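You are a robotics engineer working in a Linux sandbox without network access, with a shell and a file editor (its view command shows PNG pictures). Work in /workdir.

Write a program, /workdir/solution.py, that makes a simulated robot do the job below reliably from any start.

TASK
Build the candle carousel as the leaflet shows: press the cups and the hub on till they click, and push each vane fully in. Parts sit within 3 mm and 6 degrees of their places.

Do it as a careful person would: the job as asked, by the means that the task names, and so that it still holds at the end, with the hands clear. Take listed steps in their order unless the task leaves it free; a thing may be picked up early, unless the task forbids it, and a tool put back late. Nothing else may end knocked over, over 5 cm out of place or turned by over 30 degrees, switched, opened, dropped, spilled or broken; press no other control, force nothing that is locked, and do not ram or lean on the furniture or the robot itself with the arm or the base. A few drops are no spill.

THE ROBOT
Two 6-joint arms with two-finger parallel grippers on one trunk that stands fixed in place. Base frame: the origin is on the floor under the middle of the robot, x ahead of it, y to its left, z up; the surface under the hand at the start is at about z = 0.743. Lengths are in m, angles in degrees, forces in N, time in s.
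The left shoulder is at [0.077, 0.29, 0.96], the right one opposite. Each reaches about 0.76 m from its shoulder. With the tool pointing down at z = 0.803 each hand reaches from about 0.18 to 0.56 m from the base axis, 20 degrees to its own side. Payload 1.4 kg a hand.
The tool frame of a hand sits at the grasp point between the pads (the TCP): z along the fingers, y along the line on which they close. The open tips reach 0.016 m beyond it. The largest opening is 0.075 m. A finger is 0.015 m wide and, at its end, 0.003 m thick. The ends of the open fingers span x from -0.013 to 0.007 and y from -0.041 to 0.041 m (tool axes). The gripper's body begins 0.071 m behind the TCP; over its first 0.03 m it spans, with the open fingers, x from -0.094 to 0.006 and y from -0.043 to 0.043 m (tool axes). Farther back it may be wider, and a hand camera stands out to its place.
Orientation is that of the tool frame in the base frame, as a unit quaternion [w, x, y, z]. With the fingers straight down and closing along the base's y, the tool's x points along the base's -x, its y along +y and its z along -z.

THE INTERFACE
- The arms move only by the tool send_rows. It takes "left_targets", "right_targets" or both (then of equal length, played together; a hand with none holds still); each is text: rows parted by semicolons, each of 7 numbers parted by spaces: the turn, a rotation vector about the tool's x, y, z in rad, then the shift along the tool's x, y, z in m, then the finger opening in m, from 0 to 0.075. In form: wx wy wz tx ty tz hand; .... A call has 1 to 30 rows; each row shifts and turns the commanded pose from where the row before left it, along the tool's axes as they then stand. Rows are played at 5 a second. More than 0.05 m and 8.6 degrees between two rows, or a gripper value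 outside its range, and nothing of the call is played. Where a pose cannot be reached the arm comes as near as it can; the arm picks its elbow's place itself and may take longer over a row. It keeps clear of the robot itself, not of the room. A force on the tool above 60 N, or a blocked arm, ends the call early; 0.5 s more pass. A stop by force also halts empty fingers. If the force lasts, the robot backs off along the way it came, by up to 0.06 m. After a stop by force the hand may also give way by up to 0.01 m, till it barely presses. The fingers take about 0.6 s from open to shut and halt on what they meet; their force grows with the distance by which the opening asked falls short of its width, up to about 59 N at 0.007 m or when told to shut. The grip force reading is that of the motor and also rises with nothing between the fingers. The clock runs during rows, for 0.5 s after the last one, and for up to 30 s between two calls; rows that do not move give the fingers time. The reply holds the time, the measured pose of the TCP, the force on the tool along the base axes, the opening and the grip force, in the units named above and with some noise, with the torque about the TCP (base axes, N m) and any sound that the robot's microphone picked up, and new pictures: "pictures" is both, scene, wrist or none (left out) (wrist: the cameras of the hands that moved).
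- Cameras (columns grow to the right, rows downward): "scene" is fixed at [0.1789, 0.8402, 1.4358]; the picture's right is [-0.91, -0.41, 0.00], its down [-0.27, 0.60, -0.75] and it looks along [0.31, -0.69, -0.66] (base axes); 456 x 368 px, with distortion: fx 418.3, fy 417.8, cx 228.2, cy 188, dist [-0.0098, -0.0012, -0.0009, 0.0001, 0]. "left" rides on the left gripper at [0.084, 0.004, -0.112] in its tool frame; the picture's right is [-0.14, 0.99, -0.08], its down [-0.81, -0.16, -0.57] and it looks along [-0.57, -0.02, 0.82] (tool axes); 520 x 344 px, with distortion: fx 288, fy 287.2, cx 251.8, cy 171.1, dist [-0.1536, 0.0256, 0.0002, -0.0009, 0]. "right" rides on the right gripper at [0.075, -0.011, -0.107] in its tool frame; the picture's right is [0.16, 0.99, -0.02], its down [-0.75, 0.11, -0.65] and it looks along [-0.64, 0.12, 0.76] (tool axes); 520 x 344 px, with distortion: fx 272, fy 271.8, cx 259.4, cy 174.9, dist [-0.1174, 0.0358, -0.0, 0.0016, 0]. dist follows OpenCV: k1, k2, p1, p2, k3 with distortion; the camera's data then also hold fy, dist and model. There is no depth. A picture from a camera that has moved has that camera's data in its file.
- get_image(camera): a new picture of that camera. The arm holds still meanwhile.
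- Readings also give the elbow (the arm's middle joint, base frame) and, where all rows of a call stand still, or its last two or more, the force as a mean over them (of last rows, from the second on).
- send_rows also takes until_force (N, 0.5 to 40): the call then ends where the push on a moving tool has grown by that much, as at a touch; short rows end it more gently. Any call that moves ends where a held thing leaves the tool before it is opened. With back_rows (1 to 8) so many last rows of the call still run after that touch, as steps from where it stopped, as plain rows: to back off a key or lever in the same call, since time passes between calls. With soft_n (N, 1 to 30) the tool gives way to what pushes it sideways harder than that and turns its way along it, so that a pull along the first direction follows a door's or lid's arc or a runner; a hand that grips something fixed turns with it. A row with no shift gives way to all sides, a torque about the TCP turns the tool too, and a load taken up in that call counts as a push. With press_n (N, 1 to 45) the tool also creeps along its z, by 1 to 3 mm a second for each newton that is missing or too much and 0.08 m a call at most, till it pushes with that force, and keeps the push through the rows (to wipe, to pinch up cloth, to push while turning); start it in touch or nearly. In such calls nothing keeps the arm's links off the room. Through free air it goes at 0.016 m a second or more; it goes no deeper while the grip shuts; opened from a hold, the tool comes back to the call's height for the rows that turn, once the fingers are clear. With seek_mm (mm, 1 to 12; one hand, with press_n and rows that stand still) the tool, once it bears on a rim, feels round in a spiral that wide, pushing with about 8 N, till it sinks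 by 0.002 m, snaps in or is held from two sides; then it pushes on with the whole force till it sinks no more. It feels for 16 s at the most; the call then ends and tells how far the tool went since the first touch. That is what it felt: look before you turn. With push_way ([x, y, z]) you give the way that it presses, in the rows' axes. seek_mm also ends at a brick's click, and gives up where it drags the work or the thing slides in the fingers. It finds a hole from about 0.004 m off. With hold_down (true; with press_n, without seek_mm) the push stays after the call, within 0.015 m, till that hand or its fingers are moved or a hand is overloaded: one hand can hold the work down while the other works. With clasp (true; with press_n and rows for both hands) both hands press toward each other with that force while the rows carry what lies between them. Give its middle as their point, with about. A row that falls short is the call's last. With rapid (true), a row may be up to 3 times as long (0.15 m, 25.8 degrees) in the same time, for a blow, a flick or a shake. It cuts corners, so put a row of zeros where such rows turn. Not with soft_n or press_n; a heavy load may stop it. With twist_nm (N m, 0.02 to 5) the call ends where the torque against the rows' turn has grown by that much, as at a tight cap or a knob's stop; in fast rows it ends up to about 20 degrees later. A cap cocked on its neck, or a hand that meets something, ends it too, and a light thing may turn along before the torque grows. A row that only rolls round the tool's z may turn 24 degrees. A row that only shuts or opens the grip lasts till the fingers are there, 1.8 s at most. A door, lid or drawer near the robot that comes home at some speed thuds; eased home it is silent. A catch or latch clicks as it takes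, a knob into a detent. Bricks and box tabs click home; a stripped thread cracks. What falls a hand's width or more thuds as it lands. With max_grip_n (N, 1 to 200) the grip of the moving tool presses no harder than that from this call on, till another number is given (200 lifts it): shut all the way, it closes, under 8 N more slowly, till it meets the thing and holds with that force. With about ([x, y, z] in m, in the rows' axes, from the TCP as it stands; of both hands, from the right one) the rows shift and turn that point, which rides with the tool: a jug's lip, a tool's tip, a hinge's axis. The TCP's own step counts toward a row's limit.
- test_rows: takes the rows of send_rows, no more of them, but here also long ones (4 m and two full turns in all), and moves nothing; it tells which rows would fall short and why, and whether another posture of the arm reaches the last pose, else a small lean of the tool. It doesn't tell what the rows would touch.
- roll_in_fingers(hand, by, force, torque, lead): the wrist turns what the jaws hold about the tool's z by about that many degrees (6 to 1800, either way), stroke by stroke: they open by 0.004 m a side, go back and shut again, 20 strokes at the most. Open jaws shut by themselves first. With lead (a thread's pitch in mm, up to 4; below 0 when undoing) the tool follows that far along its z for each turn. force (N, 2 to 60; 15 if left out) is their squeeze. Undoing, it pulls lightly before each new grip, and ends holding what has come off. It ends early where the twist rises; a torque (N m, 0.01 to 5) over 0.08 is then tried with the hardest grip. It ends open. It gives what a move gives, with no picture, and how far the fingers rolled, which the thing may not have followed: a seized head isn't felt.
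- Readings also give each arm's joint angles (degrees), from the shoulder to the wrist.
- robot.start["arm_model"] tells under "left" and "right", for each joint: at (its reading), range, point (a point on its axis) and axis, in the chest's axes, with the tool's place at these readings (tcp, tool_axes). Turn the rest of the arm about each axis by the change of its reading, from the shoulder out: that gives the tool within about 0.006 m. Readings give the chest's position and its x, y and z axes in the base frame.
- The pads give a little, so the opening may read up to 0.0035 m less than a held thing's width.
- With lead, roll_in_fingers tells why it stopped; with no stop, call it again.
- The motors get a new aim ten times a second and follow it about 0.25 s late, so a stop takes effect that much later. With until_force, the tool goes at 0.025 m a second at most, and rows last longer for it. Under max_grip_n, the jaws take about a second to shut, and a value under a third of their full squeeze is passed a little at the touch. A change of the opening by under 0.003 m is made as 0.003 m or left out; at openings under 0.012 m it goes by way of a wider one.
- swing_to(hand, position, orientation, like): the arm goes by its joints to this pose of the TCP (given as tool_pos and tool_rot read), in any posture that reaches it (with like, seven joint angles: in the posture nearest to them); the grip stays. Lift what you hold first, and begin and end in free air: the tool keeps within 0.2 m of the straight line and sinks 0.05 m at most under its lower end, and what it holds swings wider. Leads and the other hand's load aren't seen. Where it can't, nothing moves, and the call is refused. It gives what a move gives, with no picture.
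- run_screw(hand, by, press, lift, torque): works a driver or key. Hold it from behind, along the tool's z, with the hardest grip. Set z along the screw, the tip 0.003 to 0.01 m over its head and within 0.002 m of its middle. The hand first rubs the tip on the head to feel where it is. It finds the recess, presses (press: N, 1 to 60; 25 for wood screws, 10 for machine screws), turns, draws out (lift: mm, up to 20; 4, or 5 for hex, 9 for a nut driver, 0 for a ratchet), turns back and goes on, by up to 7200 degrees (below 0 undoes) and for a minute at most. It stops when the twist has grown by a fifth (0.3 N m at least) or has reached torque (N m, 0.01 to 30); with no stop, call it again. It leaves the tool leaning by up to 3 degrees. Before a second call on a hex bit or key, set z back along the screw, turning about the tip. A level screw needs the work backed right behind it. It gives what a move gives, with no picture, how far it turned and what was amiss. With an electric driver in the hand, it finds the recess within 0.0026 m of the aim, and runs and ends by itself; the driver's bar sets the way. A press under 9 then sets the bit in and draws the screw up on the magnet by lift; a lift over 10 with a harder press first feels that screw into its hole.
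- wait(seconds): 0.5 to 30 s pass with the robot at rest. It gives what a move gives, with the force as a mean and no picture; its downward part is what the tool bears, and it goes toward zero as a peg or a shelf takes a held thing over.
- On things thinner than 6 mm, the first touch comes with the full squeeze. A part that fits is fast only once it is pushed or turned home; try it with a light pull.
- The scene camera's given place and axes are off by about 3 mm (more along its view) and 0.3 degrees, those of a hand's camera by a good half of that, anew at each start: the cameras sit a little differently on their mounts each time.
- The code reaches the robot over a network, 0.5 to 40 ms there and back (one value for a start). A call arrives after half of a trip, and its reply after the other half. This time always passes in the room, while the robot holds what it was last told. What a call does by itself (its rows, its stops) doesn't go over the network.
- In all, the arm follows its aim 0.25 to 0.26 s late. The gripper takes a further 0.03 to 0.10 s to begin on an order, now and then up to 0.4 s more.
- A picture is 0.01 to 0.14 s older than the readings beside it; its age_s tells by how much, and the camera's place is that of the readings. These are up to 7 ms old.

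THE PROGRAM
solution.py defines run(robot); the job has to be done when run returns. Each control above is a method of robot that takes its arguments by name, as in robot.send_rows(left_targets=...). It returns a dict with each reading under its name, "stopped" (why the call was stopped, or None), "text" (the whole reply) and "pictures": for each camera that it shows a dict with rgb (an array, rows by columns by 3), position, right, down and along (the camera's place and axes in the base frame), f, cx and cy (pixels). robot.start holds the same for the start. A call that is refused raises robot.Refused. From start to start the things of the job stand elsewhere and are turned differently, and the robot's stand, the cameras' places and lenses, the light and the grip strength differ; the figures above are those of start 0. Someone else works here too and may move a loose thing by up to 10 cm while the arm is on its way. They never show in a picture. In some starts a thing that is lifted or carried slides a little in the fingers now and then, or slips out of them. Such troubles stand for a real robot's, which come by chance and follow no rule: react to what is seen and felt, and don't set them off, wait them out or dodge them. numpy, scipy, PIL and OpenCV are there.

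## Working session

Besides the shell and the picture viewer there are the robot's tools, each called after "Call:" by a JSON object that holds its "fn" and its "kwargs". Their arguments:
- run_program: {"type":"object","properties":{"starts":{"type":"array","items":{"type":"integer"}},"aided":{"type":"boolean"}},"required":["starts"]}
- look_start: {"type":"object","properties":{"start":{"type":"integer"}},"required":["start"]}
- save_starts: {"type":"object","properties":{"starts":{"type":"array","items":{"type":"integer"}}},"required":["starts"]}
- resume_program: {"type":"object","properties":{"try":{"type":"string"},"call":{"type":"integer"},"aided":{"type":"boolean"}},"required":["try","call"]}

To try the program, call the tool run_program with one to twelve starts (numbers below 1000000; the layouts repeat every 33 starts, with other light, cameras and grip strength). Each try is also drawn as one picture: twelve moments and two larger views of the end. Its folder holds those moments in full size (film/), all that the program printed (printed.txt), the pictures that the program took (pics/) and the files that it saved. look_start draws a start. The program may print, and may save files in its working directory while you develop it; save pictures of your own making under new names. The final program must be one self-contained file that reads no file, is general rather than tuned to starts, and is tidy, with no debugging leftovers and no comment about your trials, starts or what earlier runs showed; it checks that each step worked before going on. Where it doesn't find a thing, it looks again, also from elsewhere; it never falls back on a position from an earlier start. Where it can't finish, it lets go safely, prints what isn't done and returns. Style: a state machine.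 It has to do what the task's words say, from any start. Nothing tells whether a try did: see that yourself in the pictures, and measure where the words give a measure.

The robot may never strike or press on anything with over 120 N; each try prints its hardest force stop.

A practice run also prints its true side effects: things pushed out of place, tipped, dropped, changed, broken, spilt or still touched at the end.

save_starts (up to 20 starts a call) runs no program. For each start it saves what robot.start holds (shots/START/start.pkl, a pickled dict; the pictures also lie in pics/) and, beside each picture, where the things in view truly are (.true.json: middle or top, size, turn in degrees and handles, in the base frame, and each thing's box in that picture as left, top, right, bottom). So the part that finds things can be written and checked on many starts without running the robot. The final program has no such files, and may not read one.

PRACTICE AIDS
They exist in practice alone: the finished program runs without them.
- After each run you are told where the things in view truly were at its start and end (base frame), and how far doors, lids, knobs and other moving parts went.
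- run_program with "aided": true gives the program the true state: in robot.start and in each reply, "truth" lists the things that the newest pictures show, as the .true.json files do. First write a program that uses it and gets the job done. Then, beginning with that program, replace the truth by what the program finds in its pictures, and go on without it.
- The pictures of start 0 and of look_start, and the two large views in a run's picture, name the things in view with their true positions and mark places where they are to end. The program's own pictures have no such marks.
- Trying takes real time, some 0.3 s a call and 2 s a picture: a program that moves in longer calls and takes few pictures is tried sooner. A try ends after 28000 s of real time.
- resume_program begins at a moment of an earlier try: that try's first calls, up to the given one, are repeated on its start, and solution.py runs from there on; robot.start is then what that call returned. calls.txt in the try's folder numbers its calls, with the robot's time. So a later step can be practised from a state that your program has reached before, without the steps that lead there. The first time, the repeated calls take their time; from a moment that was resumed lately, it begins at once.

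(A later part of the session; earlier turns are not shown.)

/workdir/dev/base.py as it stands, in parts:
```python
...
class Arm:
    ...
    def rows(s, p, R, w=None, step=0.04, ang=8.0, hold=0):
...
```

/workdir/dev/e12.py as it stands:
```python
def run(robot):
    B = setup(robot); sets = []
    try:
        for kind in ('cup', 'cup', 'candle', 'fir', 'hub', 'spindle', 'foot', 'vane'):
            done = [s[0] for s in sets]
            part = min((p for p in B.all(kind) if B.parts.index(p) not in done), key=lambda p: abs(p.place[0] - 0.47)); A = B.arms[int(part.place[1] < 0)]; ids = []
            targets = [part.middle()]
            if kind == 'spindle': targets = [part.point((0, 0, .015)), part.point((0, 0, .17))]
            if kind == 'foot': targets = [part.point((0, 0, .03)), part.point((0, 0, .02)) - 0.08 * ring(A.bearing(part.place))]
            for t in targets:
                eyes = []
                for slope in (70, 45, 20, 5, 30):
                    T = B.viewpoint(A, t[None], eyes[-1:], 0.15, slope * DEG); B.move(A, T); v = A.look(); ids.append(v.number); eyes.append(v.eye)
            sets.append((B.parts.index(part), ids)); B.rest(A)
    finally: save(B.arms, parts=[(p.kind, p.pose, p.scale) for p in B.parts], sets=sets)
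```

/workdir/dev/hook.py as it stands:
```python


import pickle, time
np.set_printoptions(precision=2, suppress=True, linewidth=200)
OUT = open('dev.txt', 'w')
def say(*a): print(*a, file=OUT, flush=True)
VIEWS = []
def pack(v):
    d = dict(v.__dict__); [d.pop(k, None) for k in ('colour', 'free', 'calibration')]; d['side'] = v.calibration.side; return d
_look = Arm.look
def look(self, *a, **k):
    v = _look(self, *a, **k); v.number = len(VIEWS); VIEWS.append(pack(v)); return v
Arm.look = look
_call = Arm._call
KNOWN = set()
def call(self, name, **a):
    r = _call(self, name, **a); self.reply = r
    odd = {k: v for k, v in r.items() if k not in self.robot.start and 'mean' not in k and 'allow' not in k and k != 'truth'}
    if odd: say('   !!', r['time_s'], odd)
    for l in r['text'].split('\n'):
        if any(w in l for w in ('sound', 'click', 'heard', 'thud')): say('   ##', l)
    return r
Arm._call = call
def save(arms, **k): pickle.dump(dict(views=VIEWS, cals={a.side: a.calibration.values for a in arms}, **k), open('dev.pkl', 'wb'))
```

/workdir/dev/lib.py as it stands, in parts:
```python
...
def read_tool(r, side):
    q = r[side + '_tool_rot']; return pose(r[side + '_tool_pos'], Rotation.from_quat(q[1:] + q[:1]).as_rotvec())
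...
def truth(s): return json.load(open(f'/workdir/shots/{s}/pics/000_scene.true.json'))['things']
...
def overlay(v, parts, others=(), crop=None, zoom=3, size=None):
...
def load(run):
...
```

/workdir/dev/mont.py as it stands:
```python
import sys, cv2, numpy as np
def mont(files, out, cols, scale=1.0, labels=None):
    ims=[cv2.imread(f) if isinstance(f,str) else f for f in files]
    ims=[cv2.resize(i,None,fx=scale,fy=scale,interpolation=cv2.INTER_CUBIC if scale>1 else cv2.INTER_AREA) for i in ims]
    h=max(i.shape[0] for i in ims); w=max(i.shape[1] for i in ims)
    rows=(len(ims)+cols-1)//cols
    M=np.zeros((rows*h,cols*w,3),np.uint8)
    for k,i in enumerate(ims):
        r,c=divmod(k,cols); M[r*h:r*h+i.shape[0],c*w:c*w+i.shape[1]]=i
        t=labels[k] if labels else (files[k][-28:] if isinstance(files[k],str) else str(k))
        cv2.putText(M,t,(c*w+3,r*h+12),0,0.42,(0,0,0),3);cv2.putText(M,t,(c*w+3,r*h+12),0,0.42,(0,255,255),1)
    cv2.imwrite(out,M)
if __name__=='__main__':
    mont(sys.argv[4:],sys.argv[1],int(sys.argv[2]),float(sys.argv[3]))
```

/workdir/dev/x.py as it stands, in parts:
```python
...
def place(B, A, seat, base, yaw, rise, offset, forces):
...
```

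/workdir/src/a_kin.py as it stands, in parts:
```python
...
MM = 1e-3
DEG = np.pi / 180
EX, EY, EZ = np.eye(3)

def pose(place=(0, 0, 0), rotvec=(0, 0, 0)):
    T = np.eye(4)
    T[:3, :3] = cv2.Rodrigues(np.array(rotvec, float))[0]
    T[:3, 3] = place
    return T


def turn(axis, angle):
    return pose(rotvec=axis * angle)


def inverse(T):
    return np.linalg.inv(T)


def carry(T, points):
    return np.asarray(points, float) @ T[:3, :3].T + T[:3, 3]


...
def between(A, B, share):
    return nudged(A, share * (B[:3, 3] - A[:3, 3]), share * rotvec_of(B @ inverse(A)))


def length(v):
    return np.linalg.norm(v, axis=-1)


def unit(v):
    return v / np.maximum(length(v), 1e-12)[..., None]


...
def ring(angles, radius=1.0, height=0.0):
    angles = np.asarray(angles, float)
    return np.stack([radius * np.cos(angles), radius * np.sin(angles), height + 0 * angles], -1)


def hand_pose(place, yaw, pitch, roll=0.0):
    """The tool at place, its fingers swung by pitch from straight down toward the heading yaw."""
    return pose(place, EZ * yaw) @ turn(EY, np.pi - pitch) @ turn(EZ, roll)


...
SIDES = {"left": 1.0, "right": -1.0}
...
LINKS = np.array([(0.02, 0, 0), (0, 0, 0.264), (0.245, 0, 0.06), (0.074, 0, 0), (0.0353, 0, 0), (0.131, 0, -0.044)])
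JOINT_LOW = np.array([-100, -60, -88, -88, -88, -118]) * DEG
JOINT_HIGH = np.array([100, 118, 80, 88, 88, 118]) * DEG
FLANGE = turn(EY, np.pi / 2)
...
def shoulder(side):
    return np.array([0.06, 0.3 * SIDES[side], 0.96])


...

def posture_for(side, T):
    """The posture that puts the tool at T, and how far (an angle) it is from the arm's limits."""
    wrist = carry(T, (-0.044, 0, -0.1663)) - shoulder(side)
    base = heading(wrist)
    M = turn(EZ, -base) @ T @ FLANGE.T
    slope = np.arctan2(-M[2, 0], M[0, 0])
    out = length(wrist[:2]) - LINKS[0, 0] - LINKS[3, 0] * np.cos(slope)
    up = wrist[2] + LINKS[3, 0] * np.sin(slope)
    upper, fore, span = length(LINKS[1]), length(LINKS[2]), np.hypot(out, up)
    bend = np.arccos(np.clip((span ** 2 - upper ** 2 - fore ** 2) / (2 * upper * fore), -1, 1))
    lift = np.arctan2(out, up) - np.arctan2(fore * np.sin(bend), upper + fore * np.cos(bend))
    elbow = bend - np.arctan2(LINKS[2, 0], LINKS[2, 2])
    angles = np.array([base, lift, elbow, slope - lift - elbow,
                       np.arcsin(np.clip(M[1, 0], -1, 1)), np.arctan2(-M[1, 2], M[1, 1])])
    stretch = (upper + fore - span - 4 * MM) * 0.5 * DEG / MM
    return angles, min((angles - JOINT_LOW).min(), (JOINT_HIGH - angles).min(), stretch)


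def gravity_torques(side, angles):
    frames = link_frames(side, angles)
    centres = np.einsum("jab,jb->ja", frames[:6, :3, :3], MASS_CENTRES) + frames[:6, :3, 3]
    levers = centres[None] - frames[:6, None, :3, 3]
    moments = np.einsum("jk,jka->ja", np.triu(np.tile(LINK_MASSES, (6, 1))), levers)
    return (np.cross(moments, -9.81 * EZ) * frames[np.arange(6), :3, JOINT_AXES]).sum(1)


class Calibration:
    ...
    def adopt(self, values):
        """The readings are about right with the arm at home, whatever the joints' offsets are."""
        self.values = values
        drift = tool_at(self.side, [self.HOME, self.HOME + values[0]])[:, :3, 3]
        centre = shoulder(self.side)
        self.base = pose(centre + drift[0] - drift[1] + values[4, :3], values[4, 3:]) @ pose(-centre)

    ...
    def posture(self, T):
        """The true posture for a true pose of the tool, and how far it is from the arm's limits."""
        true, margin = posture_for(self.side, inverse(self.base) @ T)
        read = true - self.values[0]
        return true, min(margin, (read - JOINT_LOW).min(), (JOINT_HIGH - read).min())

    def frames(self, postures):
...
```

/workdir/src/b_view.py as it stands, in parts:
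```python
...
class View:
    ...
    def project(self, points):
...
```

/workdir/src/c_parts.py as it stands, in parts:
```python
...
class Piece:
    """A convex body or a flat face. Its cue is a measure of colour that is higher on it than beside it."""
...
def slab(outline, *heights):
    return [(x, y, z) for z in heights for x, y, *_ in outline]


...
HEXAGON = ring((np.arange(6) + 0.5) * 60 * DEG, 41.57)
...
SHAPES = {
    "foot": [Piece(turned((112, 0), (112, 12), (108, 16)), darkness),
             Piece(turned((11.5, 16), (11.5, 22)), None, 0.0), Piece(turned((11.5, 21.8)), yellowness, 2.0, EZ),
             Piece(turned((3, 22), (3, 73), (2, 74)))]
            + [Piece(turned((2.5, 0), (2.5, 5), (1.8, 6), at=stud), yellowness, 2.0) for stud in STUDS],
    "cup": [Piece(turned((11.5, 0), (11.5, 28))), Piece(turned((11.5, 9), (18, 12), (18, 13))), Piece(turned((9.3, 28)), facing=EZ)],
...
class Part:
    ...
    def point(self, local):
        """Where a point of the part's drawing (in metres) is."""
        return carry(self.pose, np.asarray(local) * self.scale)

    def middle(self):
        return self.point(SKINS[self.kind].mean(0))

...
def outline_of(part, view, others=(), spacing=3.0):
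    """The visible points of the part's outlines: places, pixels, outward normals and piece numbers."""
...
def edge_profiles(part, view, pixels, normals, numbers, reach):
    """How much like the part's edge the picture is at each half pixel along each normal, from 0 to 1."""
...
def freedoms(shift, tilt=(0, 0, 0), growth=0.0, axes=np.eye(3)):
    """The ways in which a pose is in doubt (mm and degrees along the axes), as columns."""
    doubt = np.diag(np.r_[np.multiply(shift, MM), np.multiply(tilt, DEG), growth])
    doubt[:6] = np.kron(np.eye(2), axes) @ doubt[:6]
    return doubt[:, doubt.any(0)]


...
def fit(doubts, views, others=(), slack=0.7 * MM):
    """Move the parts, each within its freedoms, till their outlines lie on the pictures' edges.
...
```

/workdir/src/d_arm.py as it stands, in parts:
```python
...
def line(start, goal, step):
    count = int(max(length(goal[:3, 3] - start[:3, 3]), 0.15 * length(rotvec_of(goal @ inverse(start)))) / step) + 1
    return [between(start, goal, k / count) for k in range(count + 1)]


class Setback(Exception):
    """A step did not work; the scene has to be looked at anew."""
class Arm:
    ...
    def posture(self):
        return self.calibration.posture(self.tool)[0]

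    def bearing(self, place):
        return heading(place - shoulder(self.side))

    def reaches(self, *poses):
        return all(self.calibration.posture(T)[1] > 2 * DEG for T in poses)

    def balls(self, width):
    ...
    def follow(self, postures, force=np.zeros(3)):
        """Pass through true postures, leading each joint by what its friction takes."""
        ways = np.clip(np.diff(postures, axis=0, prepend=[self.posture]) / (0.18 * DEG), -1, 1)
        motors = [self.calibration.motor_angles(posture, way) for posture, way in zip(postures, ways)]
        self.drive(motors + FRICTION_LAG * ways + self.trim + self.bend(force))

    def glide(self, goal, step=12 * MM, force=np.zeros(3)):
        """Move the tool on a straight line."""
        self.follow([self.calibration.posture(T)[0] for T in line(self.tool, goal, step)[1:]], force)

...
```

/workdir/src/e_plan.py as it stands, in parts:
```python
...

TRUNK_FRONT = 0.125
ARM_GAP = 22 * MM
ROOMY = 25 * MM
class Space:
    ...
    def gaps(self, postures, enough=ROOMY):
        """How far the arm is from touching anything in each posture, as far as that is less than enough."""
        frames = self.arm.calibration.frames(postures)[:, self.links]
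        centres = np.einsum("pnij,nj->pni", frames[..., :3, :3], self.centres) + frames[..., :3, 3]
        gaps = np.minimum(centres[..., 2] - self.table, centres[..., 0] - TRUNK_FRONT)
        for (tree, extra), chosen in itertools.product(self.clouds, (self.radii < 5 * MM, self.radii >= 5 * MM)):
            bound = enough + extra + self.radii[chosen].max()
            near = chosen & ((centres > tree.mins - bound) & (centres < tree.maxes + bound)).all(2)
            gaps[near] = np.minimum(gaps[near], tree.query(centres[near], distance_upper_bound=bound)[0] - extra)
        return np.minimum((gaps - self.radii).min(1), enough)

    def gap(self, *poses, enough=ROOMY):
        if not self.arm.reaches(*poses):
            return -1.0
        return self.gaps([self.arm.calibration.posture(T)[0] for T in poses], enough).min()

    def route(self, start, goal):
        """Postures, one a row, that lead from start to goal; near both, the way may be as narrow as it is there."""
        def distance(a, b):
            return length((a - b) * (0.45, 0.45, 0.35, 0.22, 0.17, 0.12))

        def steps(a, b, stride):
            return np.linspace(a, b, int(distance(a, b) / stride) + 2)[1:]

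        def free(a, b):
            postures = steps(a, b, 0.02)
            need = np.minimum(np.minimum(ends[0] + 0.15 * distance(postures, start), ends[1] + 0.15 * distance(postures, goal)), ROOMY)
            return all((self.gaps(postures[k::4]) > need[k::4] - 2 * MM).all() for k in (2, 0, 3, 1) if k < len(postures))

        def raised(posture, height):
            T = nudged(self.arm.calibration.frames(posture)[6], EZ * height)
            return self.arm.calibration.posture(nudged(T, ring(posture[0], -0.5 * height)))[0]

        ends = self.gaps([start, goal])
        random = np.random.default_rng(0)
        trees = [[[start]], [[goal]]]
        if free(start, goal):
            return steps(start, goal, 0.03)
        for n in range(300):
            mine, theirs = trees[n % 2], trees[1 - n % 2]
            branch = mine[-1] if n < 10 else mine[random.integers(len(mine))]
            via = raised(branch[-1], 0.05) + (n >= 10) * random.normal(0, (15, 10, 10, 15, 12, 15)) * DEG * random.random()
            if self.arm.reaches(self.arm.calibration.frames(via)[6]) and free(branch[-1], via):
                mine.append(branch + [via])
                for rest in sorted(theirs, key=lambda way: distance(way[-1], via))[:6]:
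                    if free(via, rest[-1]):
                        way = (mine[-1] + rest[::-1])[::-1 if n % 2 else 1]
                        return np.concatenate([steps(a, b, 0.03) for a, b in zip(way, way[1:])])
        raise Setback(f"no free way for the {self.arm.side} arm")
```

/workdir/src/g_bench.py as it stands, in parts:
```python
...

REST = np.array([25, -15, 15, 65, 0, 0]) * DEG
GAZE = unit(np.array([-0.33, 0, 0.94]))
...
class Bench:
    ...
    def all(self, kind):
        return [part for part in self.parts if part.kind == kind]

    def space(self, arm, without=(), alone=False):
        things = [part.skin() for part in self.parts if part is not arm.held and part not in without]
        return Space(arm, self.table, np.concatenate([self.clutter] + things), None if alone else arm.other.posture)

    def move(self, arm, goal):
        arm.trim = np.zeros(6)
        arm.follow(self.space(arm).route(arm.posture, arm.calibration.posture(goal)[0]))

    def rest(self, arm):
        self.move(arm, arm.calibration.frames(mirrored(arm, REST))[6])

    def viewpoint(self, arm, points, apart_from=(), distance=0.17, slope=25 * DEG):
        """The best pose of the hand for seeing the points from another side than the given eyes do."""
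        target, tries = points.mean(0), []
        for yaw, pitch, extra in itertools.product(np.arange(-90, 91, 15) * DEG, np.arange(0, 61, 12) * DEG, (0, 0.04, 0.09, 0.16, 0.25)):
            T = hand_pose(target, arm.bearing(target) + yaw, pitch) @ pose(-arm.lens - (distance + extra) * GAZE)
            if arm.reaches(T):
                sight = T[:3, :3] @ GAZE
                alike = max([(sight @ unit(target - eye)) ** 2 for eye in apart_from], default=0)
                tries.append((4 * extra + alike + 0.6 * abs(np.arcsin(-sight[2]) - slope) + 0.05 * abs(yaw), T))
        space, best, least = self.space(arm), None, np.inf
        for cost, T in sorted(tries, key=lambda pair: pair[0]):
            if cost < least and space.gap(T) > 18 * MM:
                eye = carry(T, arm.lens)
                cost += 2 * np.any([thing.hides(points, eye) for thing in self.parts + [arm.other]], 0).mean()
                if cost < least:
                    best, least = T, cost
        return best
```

Call:
{"fn": "run_program", "kwargs": {"starts": [1,2,3], "aided": true}}

```text
start 1: the program crashed; ended at 68 s after 27 calls; force stops 0; side effects: none; picture: runs/020_start1/film.png
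truly, at the start (base frame, m): carousel foot middle [0.564, 0.049, 0.779], turned -103.0 degrees; carousel spindle middle [0.617, -0.272, 0.845], turned 107.0 degrees; little fir middle [0.466, -0.252, 0.773], turned 120.0 degrees; little fir middle [0.379, 0.331, 0.773], turned -119.0 degrees; little fir middle [0.352, -0.117, 0.773], turned -17.0 degrees; red candle middle [0.345, 0.141, 0.776], turned -171.0 degrees; red candle middle [0.314, 0.33, 0.776], turned 81.0 degrees; red candle middle [0.375, -0.174, 0.776], turned -74.0 degrees; red candle middle [0.439, -0.363, 0.776], turned -116.0 degrees; fan vane middle [0.49, 0.389, 0.758], turned -87.0 degrees; fan vane middle [0.557, 0.393, 0.758], turned -87.0 degrees; fan vane middle [0.625, 0.396, 0.758], turned -87.0 degrees; fan vane middle [0.496, 0.266, 0.758], turned -87.0 degrees; fan vane middle [0.563, 0.269, 0.758], turned -87.0 degrees; fan vane middle [0.631, 0.272, 0.758], turned -87.0 degrees; candle cup middle [0.37, -0.072, 0.756], turned -109.0 degrees
truly, at the end (base frame, m): carousel foot middle [0.564, 0.049, 0.779], turned -103.0 degrees; carousel spindle middle [0.617, -0.272, 0.845], turned 107.0 degrees; little fir middle [0.466, -0.252, 0.773], turned 120.0 degrees; little fir middle [0.379, 0.331, 0.773], turned -119.0 degrees; little fir middle [0.352, -0.117, 0.773], turned -17.0 degrees; red candle middle [0.345, 0.141, 0.776], turned -171.0 degrees; red candle middle [0.314, 0.33, 0.776], turned 81.0 degrees; red candle middle [0.439, -0.363, 0.776], turned -116.0 degrees; fan vane middle [0.49, 0.389, 0.758], turned -87.0 degrees; fan vane middle [0.557, 0.393, 0.758], turned -87.0 degrees; fan vane middle [0.625, 0.396, 0.758], turned -87.0 degrees; fan vane middle [0.496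, 0.266, 0.758], turned -87.0 degrees; fan vane middle [0.563, 0.269, 0.758], turned -87.0 degrees; fan vane middle [0.631, 0.272, 0.758], turned -87.0 degrees; candle cup middle [0.37, -0.072, 0.756], turned -109.0 degrees; candle cup middle [0.394, -0.435, 0.756], turned -147.0 degrees
Traceback (most recent call last):
  File "solution.py", line 1143, in run
    T = B.viewpoint(A, t[None], eyes[-1:], 0.15, slope * DEG); B.move(A, T); v = A.look(); ids.append(v.number); eyes.append(v.eye)
                                                               ~~~~~~^^^^^^
  File "solution.py", line 1015, in move
    arm.follow(self.space(arm).route(arm.posture, arm.calibration.posture(goal)[0]))
               ~~~~~~~~~~~~~~~~~~~~~^^^^^^^^^^^^^^^^^^^^^^^^^^^^^^^^^^^^^^^^^^^^^^^
  File "solution.py", line 859, in route
    raise Setback(f"no free way for the {self.arm.side} arm")
<run_path>.Setback: no free way for the right arm

start 2: the program crashed; ended at 159 s after 60 calls; force stops 0; side effects: none; picture: runs/020_start2/film.png
truly, at the start (base frame, m): carousel foot middle [0.541, -0.006, 0.77], turned -59.0 degrees; carousel spindle middle [0.702, -0.21, 0.834], turned -30.0 degrees; little fir middle [0.348, -0.013, 0.764], turned -100.0 degrees; little fir middle [0.335, 0.467, 0.764], turned -26.0 degrees; little fir middle [0.407, -0.216, 0.764], turned 100.0 degrees; red candle middle [0.503, -0.345, 0.767], turned -61.0 degrees; red candle middle [0.307, 0.418, 0.767], turned -96.0 degrees; red candle middle [0.495, -0.181, 0.767], turned 128.0 degrees; red candle middle [0.324, -0.057, 0.767], turned -178.0 degrees; fan vane middle [0.456, 0.336, 0.75], turned -74.0 degrees; fan vane middle [0.518, 0.353, 0.75], turned -74.0 degrees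; fan vane middle [0.58, 0.371, 0.75], turned -74.0 degrees; fan vane middle [0.489, 0.218, 0.75], turned -74.0 degrees; fan vane middle [0.551, 0.236, 0.75], turned -74.0 degrees; fan vane middle [0.613, 0.253, 0.75], turned -74.0 degrees; candle cup middle [0.584, -0.278, 0.747], turned 54.0 degrees
truly, at the end (base frame, m): carousel foot middle [0.541, -0.006, 0.77], turned -59.0 degrees; carousel spindle middle [0.702, -0.21, 0.834], turned -30.0 degrees; little fir middle [0.348, -0.013, 0.764], turned -100.0 degrees; little fir middle [0.335, 0.467, 0.764], turned -26.0 degrees; little fir middle [0.407, -0.216, 0.764], turned 100.0 degrees; red candle middle [0.503, -0.345, 0.767], turned -61.0 degrees; red candle middle [0.307, 0.418, 0.767], turned -96.0 degrees; red candle middle [0.495, -0.181, 0.767], turned 128.0 degrees; red candle middle [0.324, -0.057, 0.767], turned -178.0 degrees; fan vane middle [0.456, 0.336, 0.75], turned -74.0 degrees; fan vane middle [0.518, 0.353, 0.75], turned -74.0 degrees; fan vane middle [0.58, 0.371, 0.75], turned -74.0 degrees; fan vane middle [0.489, 0.218, 0.75], turned -74.0 degrees; fan vane middle [0.551, 0.236, 0.75], turned -74.0 degrees; fan vane middle [0.613, 0.253, 0.75], turned -74.0 degrees; candle cup middle [0.441, -0.302, 0.747], turned 102.0 degrees
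Traceback (most recent call last):
  File "solution.py", line 1143, in run
    T = B.viewpoint(A, t[None], eyes[-1:], 0.15, slope * DEG); B.move(A, T); v = A.look(); ids.append(v.number); eyes.append(v.eye)
                                                               ~~~~~~^^^^^^
  File "solution.py", line 1015, in move
    arm.follow(self.space(arm).route(arm.posture, arm.calibration.posture(goal)[0]))
               ~~~~~~~~~~~~~~~~~~~~~^^^^^^^^^^^^^^^^^^^^^^^^^^^^^^^^^^^^^^^^^^^^^^^
  File "solution.py", line 859, in route
    raise Setback(f"no free way for the {self.arm.side} arm")
<run_path>.Setback: no free way for the right arm

start 3: the program crashed; ended at 13 s after 7 calls; force stops 0; side effects: none; picture: runs/020_start3/film.png
truly, at the start (base frame, m): carousel foot middle [0.467, -0.024, 0.785], turned -101.0 degrees; carousel spindle middle [0.48, -0.278, 0.854], turned -10.0 degrees; little fir middle [0.305, -0.05, 0.779], turned 60.0 degrees; little fir middle [0.424, 0.41, 0.779], turned 21.0 degrees; little fir middle [0.628, -0.111, 0.779], turned 84.0 degrees; red candle middle [0.365, 0.368, 0.782], turned -97.0 degrees; red candle middle [0.284, -0.151, 0.782], turned 40.0 degrees; red candle middle [0.343, -0.364, 0.782], turned -18.0 degrees; red candle middle [0.273, 0.055, 0.782], turned -17.0 degrees; fan vane middle [0.475, 0.307, 0.762], turned -90.0 degrees; fan vane middle [0.54, 0.306, 0.762], turned -90.0 degrees; fan vane middle [0.606, 0.306, 0.762], turned -90.0 degrees; fan vane middle [0.474, 0.173, 0.762], turned -90.0 degrees; fan vane middle [0.539, 0.173, 0.762], turned -90.0 degrees; fan vane middle [0.605, 0.172, 0.762], turned -90.0 degrees; candle cup middle [0.338, -0.427, 0.761], turned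 179.0 degrees
truly, at the end (base frame, m): carousel foot middle [0.467, -0.024, 0.785], turned -101.0 degrees; carousel spindle middle [0.48, -0.278, 0.854], turned -10.0 degrees; little fir middle [0.424, 0.41, 0.779], turned 21.0 degrees; little fir middle [0.628, -0.111, 0.779], turned 84.0 degrees; red candle middle [0.365, 0.368, 0.782], turned -97.0 degrees; red candle middle [0.284, -0.151, 0.782], turned 40.0 degrees; red candle middle [0.343, -0.364, 0.782], turned -18.0 degrees; fan vane middle [0.475, 0.307, 0.762], turned -90.0 degrees; fan vane middle [0.54, 0.306, 0.762], turned -90.0 degrees; fan vane middle [0.606, 0.306, 0.762], turned -90.0 degrees; fan vane middle [0.474, 0.173, 0.762], turned -90.0 degrees; fan vane middle [0.539, 0.173, 0.762], turned -90.0 degrees; fan vane middle [0.605, 0.172, 0.762], turned -90.0 degrees; candle cup middle [0.338, -0.427, 0.761], turned 179.0 degrees; candle cup middle [0.264, -0.498, 0.761], turned 126.0 degrees; candle cup middle [0.392, -0.389, 0.761], turned -26.0 degrees
Traceback (most recent call last):
  File "solution.py", line 1143, in run
    T = B.viewpoint(A, t[None], eyes[-1:], 0.15, slope * DEG); B.move(A, T); v = A.look(); ids.append(v.number); eyes.append(v.eye)
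                                                               ~~~~~~^^^^^^
  File "solution.py", line 1015, in move
    arm.follow(self.space(arm).route(arm.posture, arm.calibration.posture(goal)[0]))
               ~~~~~~~~~~~~~~~~~~~~~^^^^^^^^^^^^^^^^^^^^^^^^^^^^^^^^^^^^^^^^^^^^^^^
  File "solution.py", line 859, in route
    raise Setback(f"no free way for the {self.arm.side} arm")
<run_path>.Setback: no free way for the right arm
```

```bash
cd /workdir && cat >> dev/lib.py <<'E'
class FakeRobot:
    class Refused(Exception): pass
    def __init__(self, s):
        self.start = pickle.load(open(f'/workdir/shots/{s}/start.pkl', 'rb')); self.T = {k: read_tool(self.start, k) for k in SIDES}; self.w = {k: .075 for k in SIDES}; self.rows = 0
    def reply(self):
        r = dict(self.start)
        for k, T in self.T.items():
            x, y, z, w = Rotation.from_matrix(T[:3, :3]).as_quat(); r[k + '_tool_pos'] = list(T[:3, 3]); r[k + '_tool_rot'] = [w, x, y, z]; r[k + '_gripper_width'] = self.w[k]
        return r
    def swing_to(self, **k): return self.reply()
    def send_rows(self, **a):
        for k in SIDES:
            for row in a.get(k + '_targets', '').split(';'):
                if row: v = np.array(row.split(), float); self.T[k] = self.T[k] @ pose(v[3:6], v[:3]); self.w[k] = v[6]; self.rows += 1
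        return self.reply()
def fake_bench(s):
    S = pickle.load(open(f'/workdir/tmp/scene{s}.pkl', 'rb')); B = Bench(FakeRobot(s))
    for A in B.arms: A.calibration.adopt(S['cals'][A.side])
    B.parts = [Part(*p) for p in S['parts']]; B.table = B.parts[0].place[2]; B.scale = B.parts[0].scale
    for A in B.arms: B.rest(A)
    return B
E
cat > dev/p1.py <<'E'
from lib import *
B=fake_bench(3); part=min(B.all('cup'),key=lambda p: abs(p.place[0]-.47)); A=B.arms[1]; eyes=[]
for slope in (70,45,20,5,30):
    t=time.time(); T=B.viewpoint(A,part.middle()[None],eyes[-1:],0.15,slope*DEG); q=A.calibration.posture(T)[0]; print(A.posture/DEG,q/DEG,B.space(A).gaps([A.posture,q])*1000,time.time()-t)
    print(B.space(A).gaps(np.linspace(A.posture,q,20))*1000)
    B.move(A,T); eyes.append(carry(T,A.lens))
E
cd dev; python3 p1.py 2>&1 | tail -20
```

```text
[-25.15 -15.31  15.17  64.84   0.03  -0.16] [-13.01  48.5   -7.75  50.21  -0.28   2.1 ] [-176.55   22.74] 0.8392994403839111
[-176.55 -161.67 -146.45 -130.93 -115.17  -99.23  -83.17  -67.04  -50.9   -34.81  -18.84   -3.03   12.55   25.     25.     25.     25.     25.     25.     22.74]
[-12.85  48.81  -7.91  50.09  -0.25   2.22] [-11.12  24.09  70.89 -63.96  -3.58   1.79] [22.08 19.57] 0.8559951782226562
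[ 22.08  19.65  11.47   4.32  -1.77  -6.8  -10.72 -13.54 -15.22 -15.77 -15.18 -13.43 -10.55  -6.52  -1.35  -3.79  -3.96   1.31  10.71  19.57]
Traceback (most recent call last):
  File "/workdir/dev/p1.py", line 6, in <module>
    B.move(A,T); eyes.append(carry(T,A.lens))
    ~~~~~~^^^^^
  File "/workdir/src/g_bench.py", line 31, in move
    arm.follow(self.space(arm).route(arm.posture, arm.calibration.posture(goal)[0]))
               ~~~~~~~~~~~~~~~~~~~~~^^^^^^^^^^^^^^^^^^^^^^^^^^^^^^^^^^^^^^^^^^^^^^^
  File "/workdir/src/e_plan.py", line 81, in route
    raise Setback(f"no free way for the {self.arm.side} arm")
lib.Setback: no free way for the right arm
```

```bash
cd /workdir && python3 - <<'E'
p='src/a_kin.py'; s=open(p).read()
a=s.index("def pose("); b=s.index("def inverse(")
s=s[:a]+'''def pose(place=(0, 0, 0), rotvec=(0, 0, 0)):
    place, rotvec = np.asarray(place, float), np.array(rotvec, float)
    T = np.zeros((place + rotvec).shape[:-1] + (4, 4))
    T[..., :3, :3], T[..., :3, 3], T[..., 3, 3] = Rotation.from_rotvec(rotvec).as_matrix(), place, 1
    return T


def turn(axis, angle):
    return pose(rotvec=np.multiply.outer(angle, axis))


def combinations(*values):
    return np.array(list(itertools.product(*values))).T


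'''+s[b:]
s=s.replace("return pose(place, EZ * yaw) @ turn(EY","return pose(place) @ turn(EZ, yaw) @ turn(EY")
a=s.index("def posture_for("); b=s.index("def gravity_torques(")
s=s[:a]+'''def joint_margin(angles):
    return np.minimum(angles - JOINT_LOW, JOINT_HIGH - angles).min(-1)


def posture_for(side, T):
    """The posture that puts the tool at T, and how far (an angle) it is from the arm's limits."""
    x, y, z = (T[..., :3, :] @ (-0.044, 0, -0.1663, 1) - shoulder(side)).T
    base = np.arctan2(y, x)
    M = (turn(EZ, -base) @ T @ FLANGE.T).T
    slope = np.arctan2(-M[0, 2], M[0, 0])
    out = np.hypot(x, y) - LINKS[0, 0] - LINKS[3, 0] * np.cos(slope)
    up = z + LINKS[3, 0] * np.sin(slope)
    upper, fore, span = length(LINKS[1]), length(LINKS[2]), np.hypot(out, up)
    bend = np.arccos(np.clip((span ** 2 - upper ** 2 - fore ** 2) / (2 * upper * fore), -1, 1))
    lift = np.arctan2(out, up) - np.arctan2(fore * np.sin(bend), upper + fore * np.cos(bend))
    elbow = bend - np.arctan2(LINKS[2, 0], LINKS[2, 2])
    angles = np.array([base, lift, elbow, slope - lift - elbow,
                       np.arcsin(np.clip(M[0, 1], -1, 1)), np.arctan2(-M[2, 1], M[1, 1])]).T
    return angles, np.minimum(joint_margin(angles), (upper + fore - span - 2 * MM) * 0.5 * DEG / MM)


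'''+s[b:]
s=s.replace("""        read = true - self.values[0]
        return true, min(margin, (read - JOINT_LOW).min(), (JOINT_HIGH - read).min())
""","""        return true, np.minimum(margin, joint_margin(true - self.values[0]))
""")
open(p,'w').write(s)
p='src/d_arm.py'; s=open(p).read()
s=s.replace("""    def reaches(self, *poses):
        return all(self.calibration.posture(T)[1] > 2 * DEG for T in poses)
""","""    def reaches(self, poses, margin=2 * DEG):
        return self.calibration.posture(np.asarray(poses))[1] > margin
""")
s=s.replace("self.follow([self.calibration.posture(T)[0] for T in line(self.tool, goal, step)[1:]], force)","self.follow(self.calibration.posture(line(self.tool, goal, step)[1:])[0], force)")
s=s.replace("return [between(start, goal, k / count) for k in range(count + 1)]","return np.array([between(start, goal, k / count) for k in range(count + 1)])")
open(p,'w').write(s)
p='src/e_plan.py'; s=open(p).read()
s=s.replace("""        gaps = np.minimum(centres[..., 2] - self.table, centres[..., 0] - TRUNK_FRONT)
""","""        upper = np.einsum("pni,pij->pnj", centres - links[:, None, 1, :3, 3], links[:, 1, :3, :3])
        upper[..., 2] -= np.clip(upper[..., 2], 0, LINKS[1, 2])
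        own = np.minimum(length(upper) - 55 * MM, centres[..., 0] - TRUNK_FRONT)
        gaps = np.minimum(centres[..., 2] - self.table, np.where(self.links == 6, own, np.inf))
""").replace("""        frames = self.arm.calibration.frames(postures)[:, self.links]
""","""        links = self.arm.calibration.frames(postures)
        frames = links[:, self.links]
""")
a=s.index("    def gap(self")
s=s[:a]+'''    def gap(self, *poses, enough=ROOMY):
        postures, margins = self.arm.calibration.posture(np.array(poses))
        return self.gaps(postures, enough).min() if margins.min() > 2 * DEG else -1.0

    def route(self, start, goal):
        """Postures, one a row, that lead from start to goal; near both, the way may be as narrow as it is there."""
        def distance(a, b):
            return length((a - b) * (0.45, 0.45, 0.35, 0.22, 0.17, 0.12))

        def steps(a, b, stride):
            return np.linspace(a, b, int(distance(a, b) / stride) + 2)[1:]

        def free(a, b):
            postures = steps(a, b, 0.015)
            need = np.minimum(np.minimum(ends[0] + 0.12 * distance(postures, start), ends[1] + 0.12 * distance(postures, goal)), ROOMY)
            batches = np.array_split(random.permutation(len(postures)), len(postures) // 8 + 1)
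            return all((self.gaps(postures[batch]) > need[batch] - 2 * MM).all() for batch in batches)

        ends, random = self.gaps([start, goal]), np.random.default_rng(0)
        trees, way = [[[start]], [[goal]]], [start, goal] if free(start, goal) else None
        for n in range(0 if way else 1500):
            mine, theirs = trees[n % 2], trees[1 - n % 2]
            lure = start + (goal - start) * random.random()
            lure[1:3] += ((-10 * DEG, 0) - lure[1:3]) * random.random()
            lure = np.clip(lure + random.normal(0, min(5 + n / 10, 30) * DEG, 6), JOINT_LOW + 8 * DEG, JOINT_HIGH - 8 * DEG)
            branch = mine[distance(np.array([branch[-1] for branch in mine]), lure).argmin()]
            via = steps(branch[-1], lure, random.uniform(0.03, 0.2))[0]
            if abs(via[1:4].sum() - 60 * DEG) < 90 * DEG and via[2] > -60 * DEG and free(branch[-1], via):
                mine.append(branch + [via])
                rest = theirs[distance(np.array([branch[-1] for branch in theirs]), via).argmin()]
                if free(via, rest[-1]):
                    way = (mine[-1] + rest[::-1])[::-1 if n % 2 else 1]
                    break
        if way is None:
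            raise Setback(f"no free way for the {self.arm.side} arm")
        for i in range(len(way) - 2, 0, -1):
            if free(way[i - 1], way[i + 1]):
                del way[i]
        return np.concatenate([steps(a, b, 0.03) for a, b in zip(way, way[1:])])
'''
open(p,'w').write(s)
p='src/g_bench.py'; s=open(p).read()
a=s.index("        target, tries = points.mean(0), []"); b=s.index("            if cost < least and")
s=s[:a]+'''        target = points.mean(0)
        yaws, pitches, extras = combinations(np.arange(-90, 91, 15) * DEG, np.arange(0, 61, 10) * DEG, (0, 0.04, 0.09, 0.16, 0.25))
        poses = hand_pose(target, arm.bearing(target) + yaws, pitches) @ pose(-arm.lens - np.outer(distance + extras, GAZE))
        sights = poses[:, :3, :3] @ GAZE
        costs = 4 * extras + 0.6 * abs(np.arcsin(-sights[:, 2]) - slope) + 0.05 * abs(yaws) + 99 * ~arm.reaches(poses, 4 * DEG)
        costs += np.max([(sights @ unit(target - eye)) ** 2 for eye in apart_from] or [0], 0)
        space, best, least = self.space(arm), None, 99
        for cost, T in zip(np.sort(costs), poses[np.argsort(costs)]):
'''+s[b:]
open(p,'w').write(s)
E
cat > dev/p1.py <<'E'
from lib import *
for s in (1,2,3):
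  B=fake_bench(s); tv=[];tm=[]
  for part in B.parts[::2]:
    A=B.arms[int(part.place[1]<0)]; eyes=[]
    for slope in (70,45,20,5,30):
        t=time.time(); T=B.viewpoint(A,part.middle()[None],eyes[-1:],0.15,slope*DEG); tv.append(time.time()-t); t=time.time()
        try: B.move(A,T)
        except Setback: print('fail',A.posture/DEG,A.calibration.posture(T)[0]/DEG)
        eyes.append(carry(T,A.lens)); tm.append(time.time()-t)
    B.rest(A)
  print(np.mean(tv),max(tv),np.mean(tm),max(tm),B.space(A).gaps([A.posture]))
E
cd dev; python3 p1.py 2>&1 | tail -20
```

```text
1.6334713792800903 2.4457411766052246 0.3219527435302734 2.326465606689453 [0.01]
1.8349274063110352 2.5491182804107666 0.19976037979125977 0.6403872966766357 [0.03]
1.6506843900680541 2.2806830406188965 0.23656166553497315 1.0068626403808594 [0.]
```

```bash
cd /workdir && python3 - <<'E'
p='src/e_plan.py'; s=open(p).read()
s=s.replace("centres[..., 0] - TRUNK_FRONT)","length(np.maximum(centres[..., ::2] - TRUNK_EDGE, 0)))").replace("TRUNK_FRONT = 0.125","TRUNK_EDGE = (0.125, 0.95)")
open(p,'w').write(s)
p='src/g_bench.py'; s=open(p).read()
s=s.replace("REST = np.array([25, -15, 15, 65, 0, 0])","REST = np.array([20, -12, 10, 65, 0, 0])")
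open(p,'w').write(s)
p='dev/e12.py'; s=open(p).read()
s=s.replace("    finally:","    except Setback as e: say(e)\n    finally:")
open(p,'w').write(s)
E
cat src/*.py dev/hook.py dev/x.py dev/e12.py > solution.py
```

```text
(no output)
```

Call:
{"fn": "run_program", "kwargs": {"starts": [1,2,3], "aided": true}}

```text
start 1: the program ran to its end; ended at 408 s after 164 calls; force stops 0; side effects: none; picture: runs/021_start1/film.png
truly, at the start (base frame, m): carousel foot middle [0.564, 0.049, 0.779], turned -103.0 degrees; carousel spindle middle [0.617, -0.272, 0.845], turned 107.0 degrees; little fir middle [0.466, -0.252, 0.773], turned 120.0 degrees; little fir middle [0.379, 0.331, 0.773], turned -119.0 degrees; little fir middle [0.352, -0.117, 0.773], turned -17.0 degrees; red candle middle [0.345, 0.141, 0.776], turned -171.0 degrees; red candle middle [0.314, 0.33, 0.776], turned 81.0 degrees; red candle middle [0.375, -0.174, 0.776], turned -74.0 degrees; red candle middle [0.439, -0.363, 0.776], turned -116.0 degrees; fan vane middle [0.49, 0.389, 0.758], turned -87.0 degrees; fan vane middle [0.557, 0.393, 0.758], turned -87.0 degrees; fan vane middle [0.625, 0.396, 0.758], turned -87.0 degrees; fan vane middle [0.496, 0.266, 0.758], turned -87.0 degrees; fan vane middle [0.563, 0.269, 0.758], turned -87.0 degrees; fan vane middle [0.631, 0.272, 0.758], turned -87.0 degrees; candle cup middle [0.37, -0.072, 0.756], turned -109.0 degrees
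truly, at the end (base frame, m): carousel foot middle [0.564, 0.049, 0.779], turned -103.0 degrees; carousel spindle middle [0.617, -0.272, 0.845], turned 107.0 degrees; little fir middle [0.466, -0.252, 0.773], turned 120.0 degrees; little fir middle [0.379, 0.331, 0.773], turned -119.0 degrees; little fir middle [0.352, -0.117, 0.773], turned -17.0 degrees; red candle middle [0.345, 0.141, 0.776], turned -171.0 degrees; red candle middle [0.314, 0.33, 0.776], turned 81.0 degrees; red candle middle [0.375, -0.174, 0.776], turned -74.0 degrees; red candle middle [0.439, -0.363, 0.776], turned -116.0 degrees; fan vane middle [0.49, 0.389, 0.758], turned -87.0 degrees; fan vane middle [0.557, 0.393, 0.758], turned -87.0 degrees; fan vane middle [0.625, 0.396, 0.758], turned -87.0 degrees; fan vane middle [0.496, 0.266, 0.758], turned -87.0 degrees; fan vane middle [0.563, 0.269, 0.758], turned -87.0 degrees; fan vane middle [0.631, 0.272, 0.758], turned -87.0 degrees; candle cup middle [0.37, -0.072, 0.756], turned -109.0 degrees

start 2: the program ran to its end; ended at 403 s after 165 calls; force stops 0; side effects: none; picture: runs/021_start2/film.png
truly, at the start (base frame, m): carousel foot middle [0.541, -0.006, 0.77], turned -59.0 degrees; carousel spindle middle [0.702, -0.21, 0.834], turned -30.0 degrees; little fir middle [0.348, -0.013, 0.764], turned -100.0 degrees; little fir middle [0.335, 0.467, 0.764], turned -26.0 degrees; little fir middle [0.407, -0.216, 0.764], turned 100.0 degrees; red candle middle [0.503, -0.345, 0.767], turned -61.0 degrees; red candle middle [0.307, 0.418, 0.767], turned -96.0 degrees; red candle middle [0.495, -0.181, 0.767], turned 128.0 degrees; red candle middle [0.324, -0.057, 0.767], turned -178.0 degrees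; fan vane middle [0.456, 0.336, 0.75], turned -74.0 degrees; fan vane middle [0.518, 0.353, 0.75], turned -74.0 degrees; fan vane middle [0.58, 0.371, 0.75], turned -74.0 degrees; fan vane middle [0.489, 0.218, 0.75], turned -74.0 degrees; fan vane middle [0.551, 0.236, 0.75], turned -74.0 degrees; fan vane middle [0.613, 0.253, 0.75], turned -74.0 degrees; candle cup middle [0.584, -0.278, 0.747], turned 54.0 degrees
truly, at the end (base frame, m): carousel foot middle [0.541, -0.006, 0.77], turned -59.0 degrees; carousel spindle middle [0.702, -0.21, 0.834], turned -30.0 degrees; little fir middle [0.335, 0.467, 0.764], turned -26.0 degrees; little fir middle [0.407, -0.216, 0.764], turned 100.0 degrees; red candle middle [0.503, -0.345, 0.767], turned -61.0 degrees; red candle middle [0.307, 0.418, 0.767], turned -96.0 degrees; red candle middle [0.495, -0.181, 0.767], turned 128.0 degrees; fan vane middle [0.456, 0.336, 0.75], turned -74.0 degrees; fan vane middle [0.518, 0.353, 0.75], turned -74.0 degrees; fan vane middle [0.58, 0.371, 0.75], turned -74.0 degrees; fan vane middle [0.489, 0.218, 0.75], turned -74.0 degrees; fan vane middle [0.551, 0.236, 0.75], turned -74.0 degrees; fan vane middle [0.613, 0.253, 0.75], turned -74.0 degrees; candle cup middle [0.441, -0.302, 0.747], turned 102.0 degrees; candle cup middle [0.584, -0.278, 0.747], turned 54.0 degrees; candle cup middle [0.533, -0.272, 0.747], turned -47.0 degrees

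start 3: the program ran to its end; ended at 436 s after 169 calls; force stops 0; side effects: none; picture: runs/021_start3/film.png
truly, at the start (base frame, m): carousel foot middle [0.467, -0.024, 0.785], turned -101.0 degrees; carousel spindle middle [0.48, -0.278, 0.854], turned -10.0 degrees; little fir middle [0.305, -0.05, 0.779], turned 60.0 degrees; little fir middle [0.424, 0.41, 0.779], turned 21.0 degrees; little fir middle [0.628, -0.111, 0.779], turned 84.0 degrees; red candle middle [0.365, 0.368, 0.782], turned -97.0 degrees; red candle middle [0.284, -0.151, 0.782], turned 40.0 degrees; red candle middle [0.343, -0.364, 0.782], turned -18.0 degrees; red candle middle [0.273, 0.055, 0.782], turned -17.0 degrees; fan vane middle [0.475, 0.307, 0.762], turned -90.0 degrees; fan vane middle [0.54, 0.306, 0.762], turned -90.0 degrees; fan vane middle [0.606, 0.306, 0.762], turned -90.0 degrees; fan vane middle [0.474, 0.173, 0.762], turned -90.0 degrees; fan vane middle [0.539, 0.173, 0.762], turned -90.0 degrees; fan vane middle [0.605, 0.172, 0.762], turned -90.0 degrees; candle cup middle [0.338, -0.427, 0.761], turned 179.0 degrees
truly, at the end (base frame, m): carousel foot middle [0.467, -0.024, 0.785], turned -101.0 degrees; carousel spindle middle [0.48, -0.278, 0.854], turned -10.0 degrees; little fir middle [0.305, -0.05, 0.779], turned 60.0 degrees; little fir middle [0.424, 0.41, 0.779], turned 21.0 degrees; little fir middle [0.628, -0.111, 0.779], turned 84.0 degrees; red candle middle [0.284, -0.151, 0.782], turned 40.0 degrees; red candle middle [0.343, -0.364, 0.782], turned -18.0 degrees; red candle middle [0.273, 0.055, 0.782], turned -17.0 degrees; fan vane middle [0.475, 0.307, 0.762], turned -90.0 degrees; fan vane middle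 [0.54, 0.306, 0.762], turned -90.0 degrees; fan vane middle [0.606, 0.306, 0.762], turned -90.0 degrees; fan vane middle [0.474, 0.173, 0.762], turned -90.0 degrees; fan vane middle [0.539, 0.173, 0.762], turned -90.0 degrees; fan vane middle [0.605, 0.172, 0.762], turned -90.0 degrees; candle cup middle [0.338, -0.427, 0.761], turned 179.0 degrees; candle cup middle [0.264, -0.498, 0.761], turned 126.0 degrees
```

```bash
cd /workdir && cat > dev/shape.py <<'E'
from lib import *
import lib
def T_(*profile, at=(0,0,0), n=48): return np.concatenate([ring(np.arange(n)*2*np.pi/n,r,h) for r,h in profile])+at
MODELS=dict(
 cup=(dict(r0=10.8,r1=11.2,rt=11.5,H=28,rb=9.6,rd=18,hd=15,hl=12.5,hu=13.5), lambda r0,r1,rt,H,rb,rd,hd,hl,hu:[Piece(T_((r0,0),(r1,H-1))),Piece(T_((r1,hl),(rd,hd-.5),(rd,hd)),None,0.5),Piece(T_((rd,hd)),facing=EZ),Piece(T_((rt,H)),facing=EZ),Piece(T_((rb,H)),facing=EZ)]),
 candle=(dict(r0=8.5,r=9,h1=58,rt=4,H=68), lambda r0,r,h1,rt,H:[Piece(T_((r0,0),(r,1),(r,h1),(rt,H)),redness)]),
 fir=(dict(r0=9.3,h0=10,r1=14.5,h1=19,r2=10.5,h2=28,r3=12.2,r4=7,h3=42,r5=8.2,r6=1.2,H=62), lambda r0,h0,r1,h1,r2,h2,r3,r4,h3,r5,r6,H:[Piece(T_((r0,0),(r0,h0)),None,0.5),Piece(T_((r1,h0),(r1,h1),(r2,h2)),greenness),Piece(T_((r3,h2),(r4,h3)),greenness),Piece(T_((r5,h3),(r6,H)),greenness)]),
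 foot=(dict(h0=12,r1=108,H=16,rw=11.5,hw=22,rn=3,hn=74,R=92,rs=2.5,hs=6), lambda h0,r1,H,rw,hw,rn,hn,R,rs,hs:[Piece(T_((112,0),(112,h0),(r1,H),n=96),darkness),Piece(T_((rw,H),(rw,hw)),yellowness,2.),Piece(T_((rn,hw),(rn,hn-1),(rn-1,hn)))]+[Piece(T_((rs,0),(rs,hs-1),(rs-.7,hs),at=s),yellowness,2.) for s in ring(np.arange(4)*90*DEG,R,H)]),
 spindle=(dict(R=62,h=8,r=9,hs=190,rp=4,H=205,RP=42,rg=2.2,hg=9), lambda R,h,r,hs,rp,H,RP,rg,hg:[Piece(T_((R,0),(R,h),n=80),None,.5),Piece(T_((R,h),n=80),facing=EZ),Piece(T_((r,h),(r,hs))),Piece(T_((rp,hs),(rp,H-1),(rp-1,H)))]+[Piece(T_((rg,0),(rg,hg-1),(rg-.7,hg),at=s),yellowness,2.) for s in ring(np.arange(3)*120*DEG,RP,h)]),
 hub=(dict(a=36,H=28,rk=11,h1=44,r2=8,h2=51,h3=54,zs=14,w=8,t=2,sl=35), lambda a,H,rk,h1,r2,h2,h3,zs,w,t,sl:[Piece(slab(HEXAGON*a/36,0,H),None,.5),Piece(slab(HEXAGON*a/36,H),facing=EZ),Piece(T_((rk,H),(rk,h1),(r2,h2),(3,h3)),redness)]+[Piece(carry(s,slab([(0,-w),(0,w)],-t,t)),darkness,2.,s[:3,0]) for s in [turn(EZ,b)@pose((a,0,zs),EX*sl*DEG) for b in np.arange(6)*60*DEG]]),
)
kind=sys.argv[1]; P,make=MODELS[kind]; names=list(P); x=np.array(list(P.values()),float); x0=x.copy(); sets=[]
for s in (1,2,3):
    V,D=load(f'021_start{s}'); parts=[Part(a,b,truth(s)[0]['size'][0]/.224) for a,b,c in D['parts']]
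    sets+=[(parts[i],[V[j] for j in ids],parts) for i,ids in D['sets'] if parts[i].kind==kind]
for it in range(5):
    base=make(*x); alts=[make(*(x+0.2*np.eye(len(x))[i])) for i in range(len(x))]; N=np.eye(len(x))*0.3; g=0.3*(x0-x); sc=[]
    for part,views,parts in sets:
        SHAPES[kind]=base; sc+=fit({part:freedoms((2,2,2) if it==0 else (.5,.5,.5),(0,0,1))},views,parts); rows=[];res=[];W=[]
        for j,v in enumerate(views):
            SHAPES[kind]=base; pts,px,nr,num=outline_of(part,v,parts)
            if not len(pts): continue
            pr=edge_profiles(part,v,px,nr,num,4); st=np.arange(-8,9)/2; pk=pr*(pr>=ndimage.maximum_filter1d(pr,3,axis=1)); b=(pk**2*np.exp(-.5*(st/1.8)**2))[:,1:-1].argmax(1)+1; r=np.arange(len(b))
            e=st[b]+np.clip(.25*(pr[r,b+1]-pr[r,b-1])/np.maximum(2*pr[r,b]-pr[r,b+1]-pr[r,b-1],1e-6),-.25,.25); J=np.zeros((len(b),len(x)+3+3*len(views)))
            for n in set(num):
                m=num==n; c0=part.point(base[n].corners); d=length(pts[m][:,None]-c0[None]); a=d.argmin(1); ab=c0[None]-c0[a][:,None]; ap=(pts[m]-c0[a])[:,None]
                t=np.clip((ab*ap).sum(2)/((ab*ab).sum(2)+1e-15),0,1); o=length(ap-t[...,None]*ab).argmin(1); t=t[np.arange(len(o)),o][:,None]
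                for i,alt in enumerate(alts): c=part.point(alt[n].corners); J[m,i]=((v.project(c[a]*(1-t)+c[o]*t)-px[m])*nr[m]).sum(1)/0.2
            pull=((v.project(pts[:,None]+np.eye(3)*1e-5)-px[:,None])*nr[:,None]).sum(2)/1e-2
            J[:,len(x):len(x)+3]=pull*10; J[:,len(x)+3+3*j:len(x)+6+3*j]=pull*0.3; rows.append(J); res.append(e); W.append(np.clip(2.5*pk[r,b]-.3,0,1)*np.array([p.weight for p in base])[num])
        J,e,w=map(np.concatenate,(rows,res,W)); Q=J[:,len(x):]; u=w
        for _ in range(4): z=np.linalg.solve(Q.T*u@Q+np.eye(Q.shape[1]),Q.T*u@e); u=w/(1+((e-Q@z)/1.2)**2)
        A=J[:,:len(x)]; K=A.T*u@Q@np.linalg.inv(Q.T*u@Q+np.eye(Q.shape[1])); N+=A.T*u@A-K@(Q.T*u@A); g+=A.T*u@e-K@(Q.T*u@e)
    x=x+np.linalg.solve(N,g)
print(kind,' '.join('%s=%.1f'%t for t in zip(names,x)),np.array(sc))
SHAPES[kind]=make(*x); ims=[]
for part,views,parts in sets[::2 if kind=='cup' else 1][:int(sys.argv[2])]:
    for v in views:
        p=copy.copy(part); fit({p:freedoms((1,1,0),axes=v.camera[:3,:3])},[v],[],0); ims.append(overlay(v,[p],crop=8,zoom=2 if kind in('foot','spindle') else 5,size=(330,330)))
if ims: mont(ims,f'../tmp/{kind}.png',5,1)
E
cd dev; for k in cup fir hub; do python3 shape.py $k 3; done; for k in candle foot spindle; do python3 shape.py $k 1; done
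```

```text
cup r0=10.9 r1=11.8 rt=11.8 H=28.6 rb=10.2 rd=18.1 hd=14.5 hl=12.0 hu=13.5 [0.73 0.65 0.8  0.8  0.66 0.67]
fir r0=9.0 h0=12.1 r1=14.5 h1=21.2 r2=8.8 h2=30.4 r3=12.1 r4=5.8 h3=43.5 r5=8.4 r6=0.8 H=61.7 [0.74 0.73 0.75]
hub a=36.3 H=28.3 rk=11.0 h1=44.1 r2=8.9 h2=49.5 h3=52.7 zs=14.2 w=7.8 t=2.3 sl=34.8 [0.91 0.92 0.9 ]
candle r0=8.1 r=9.0 h1=60.1 rt=4.3 H=68.5 [0.93 0.96 0.93]
foot h0=13.4 r1=108.8 H=17.0 rw=10.9 hw=22.6 rn=2.8 hn=73.6 R=90.4 rs=2.9 hs=6.3 [0.76 0.8  0.64]
spindle R=62.3 h=7.9 r=8.9 hs=188.8 rp=3.8 H=203.8 RP=43.2 rg=2.5 hg=7.8 [0.69 0.85 0.74]
```

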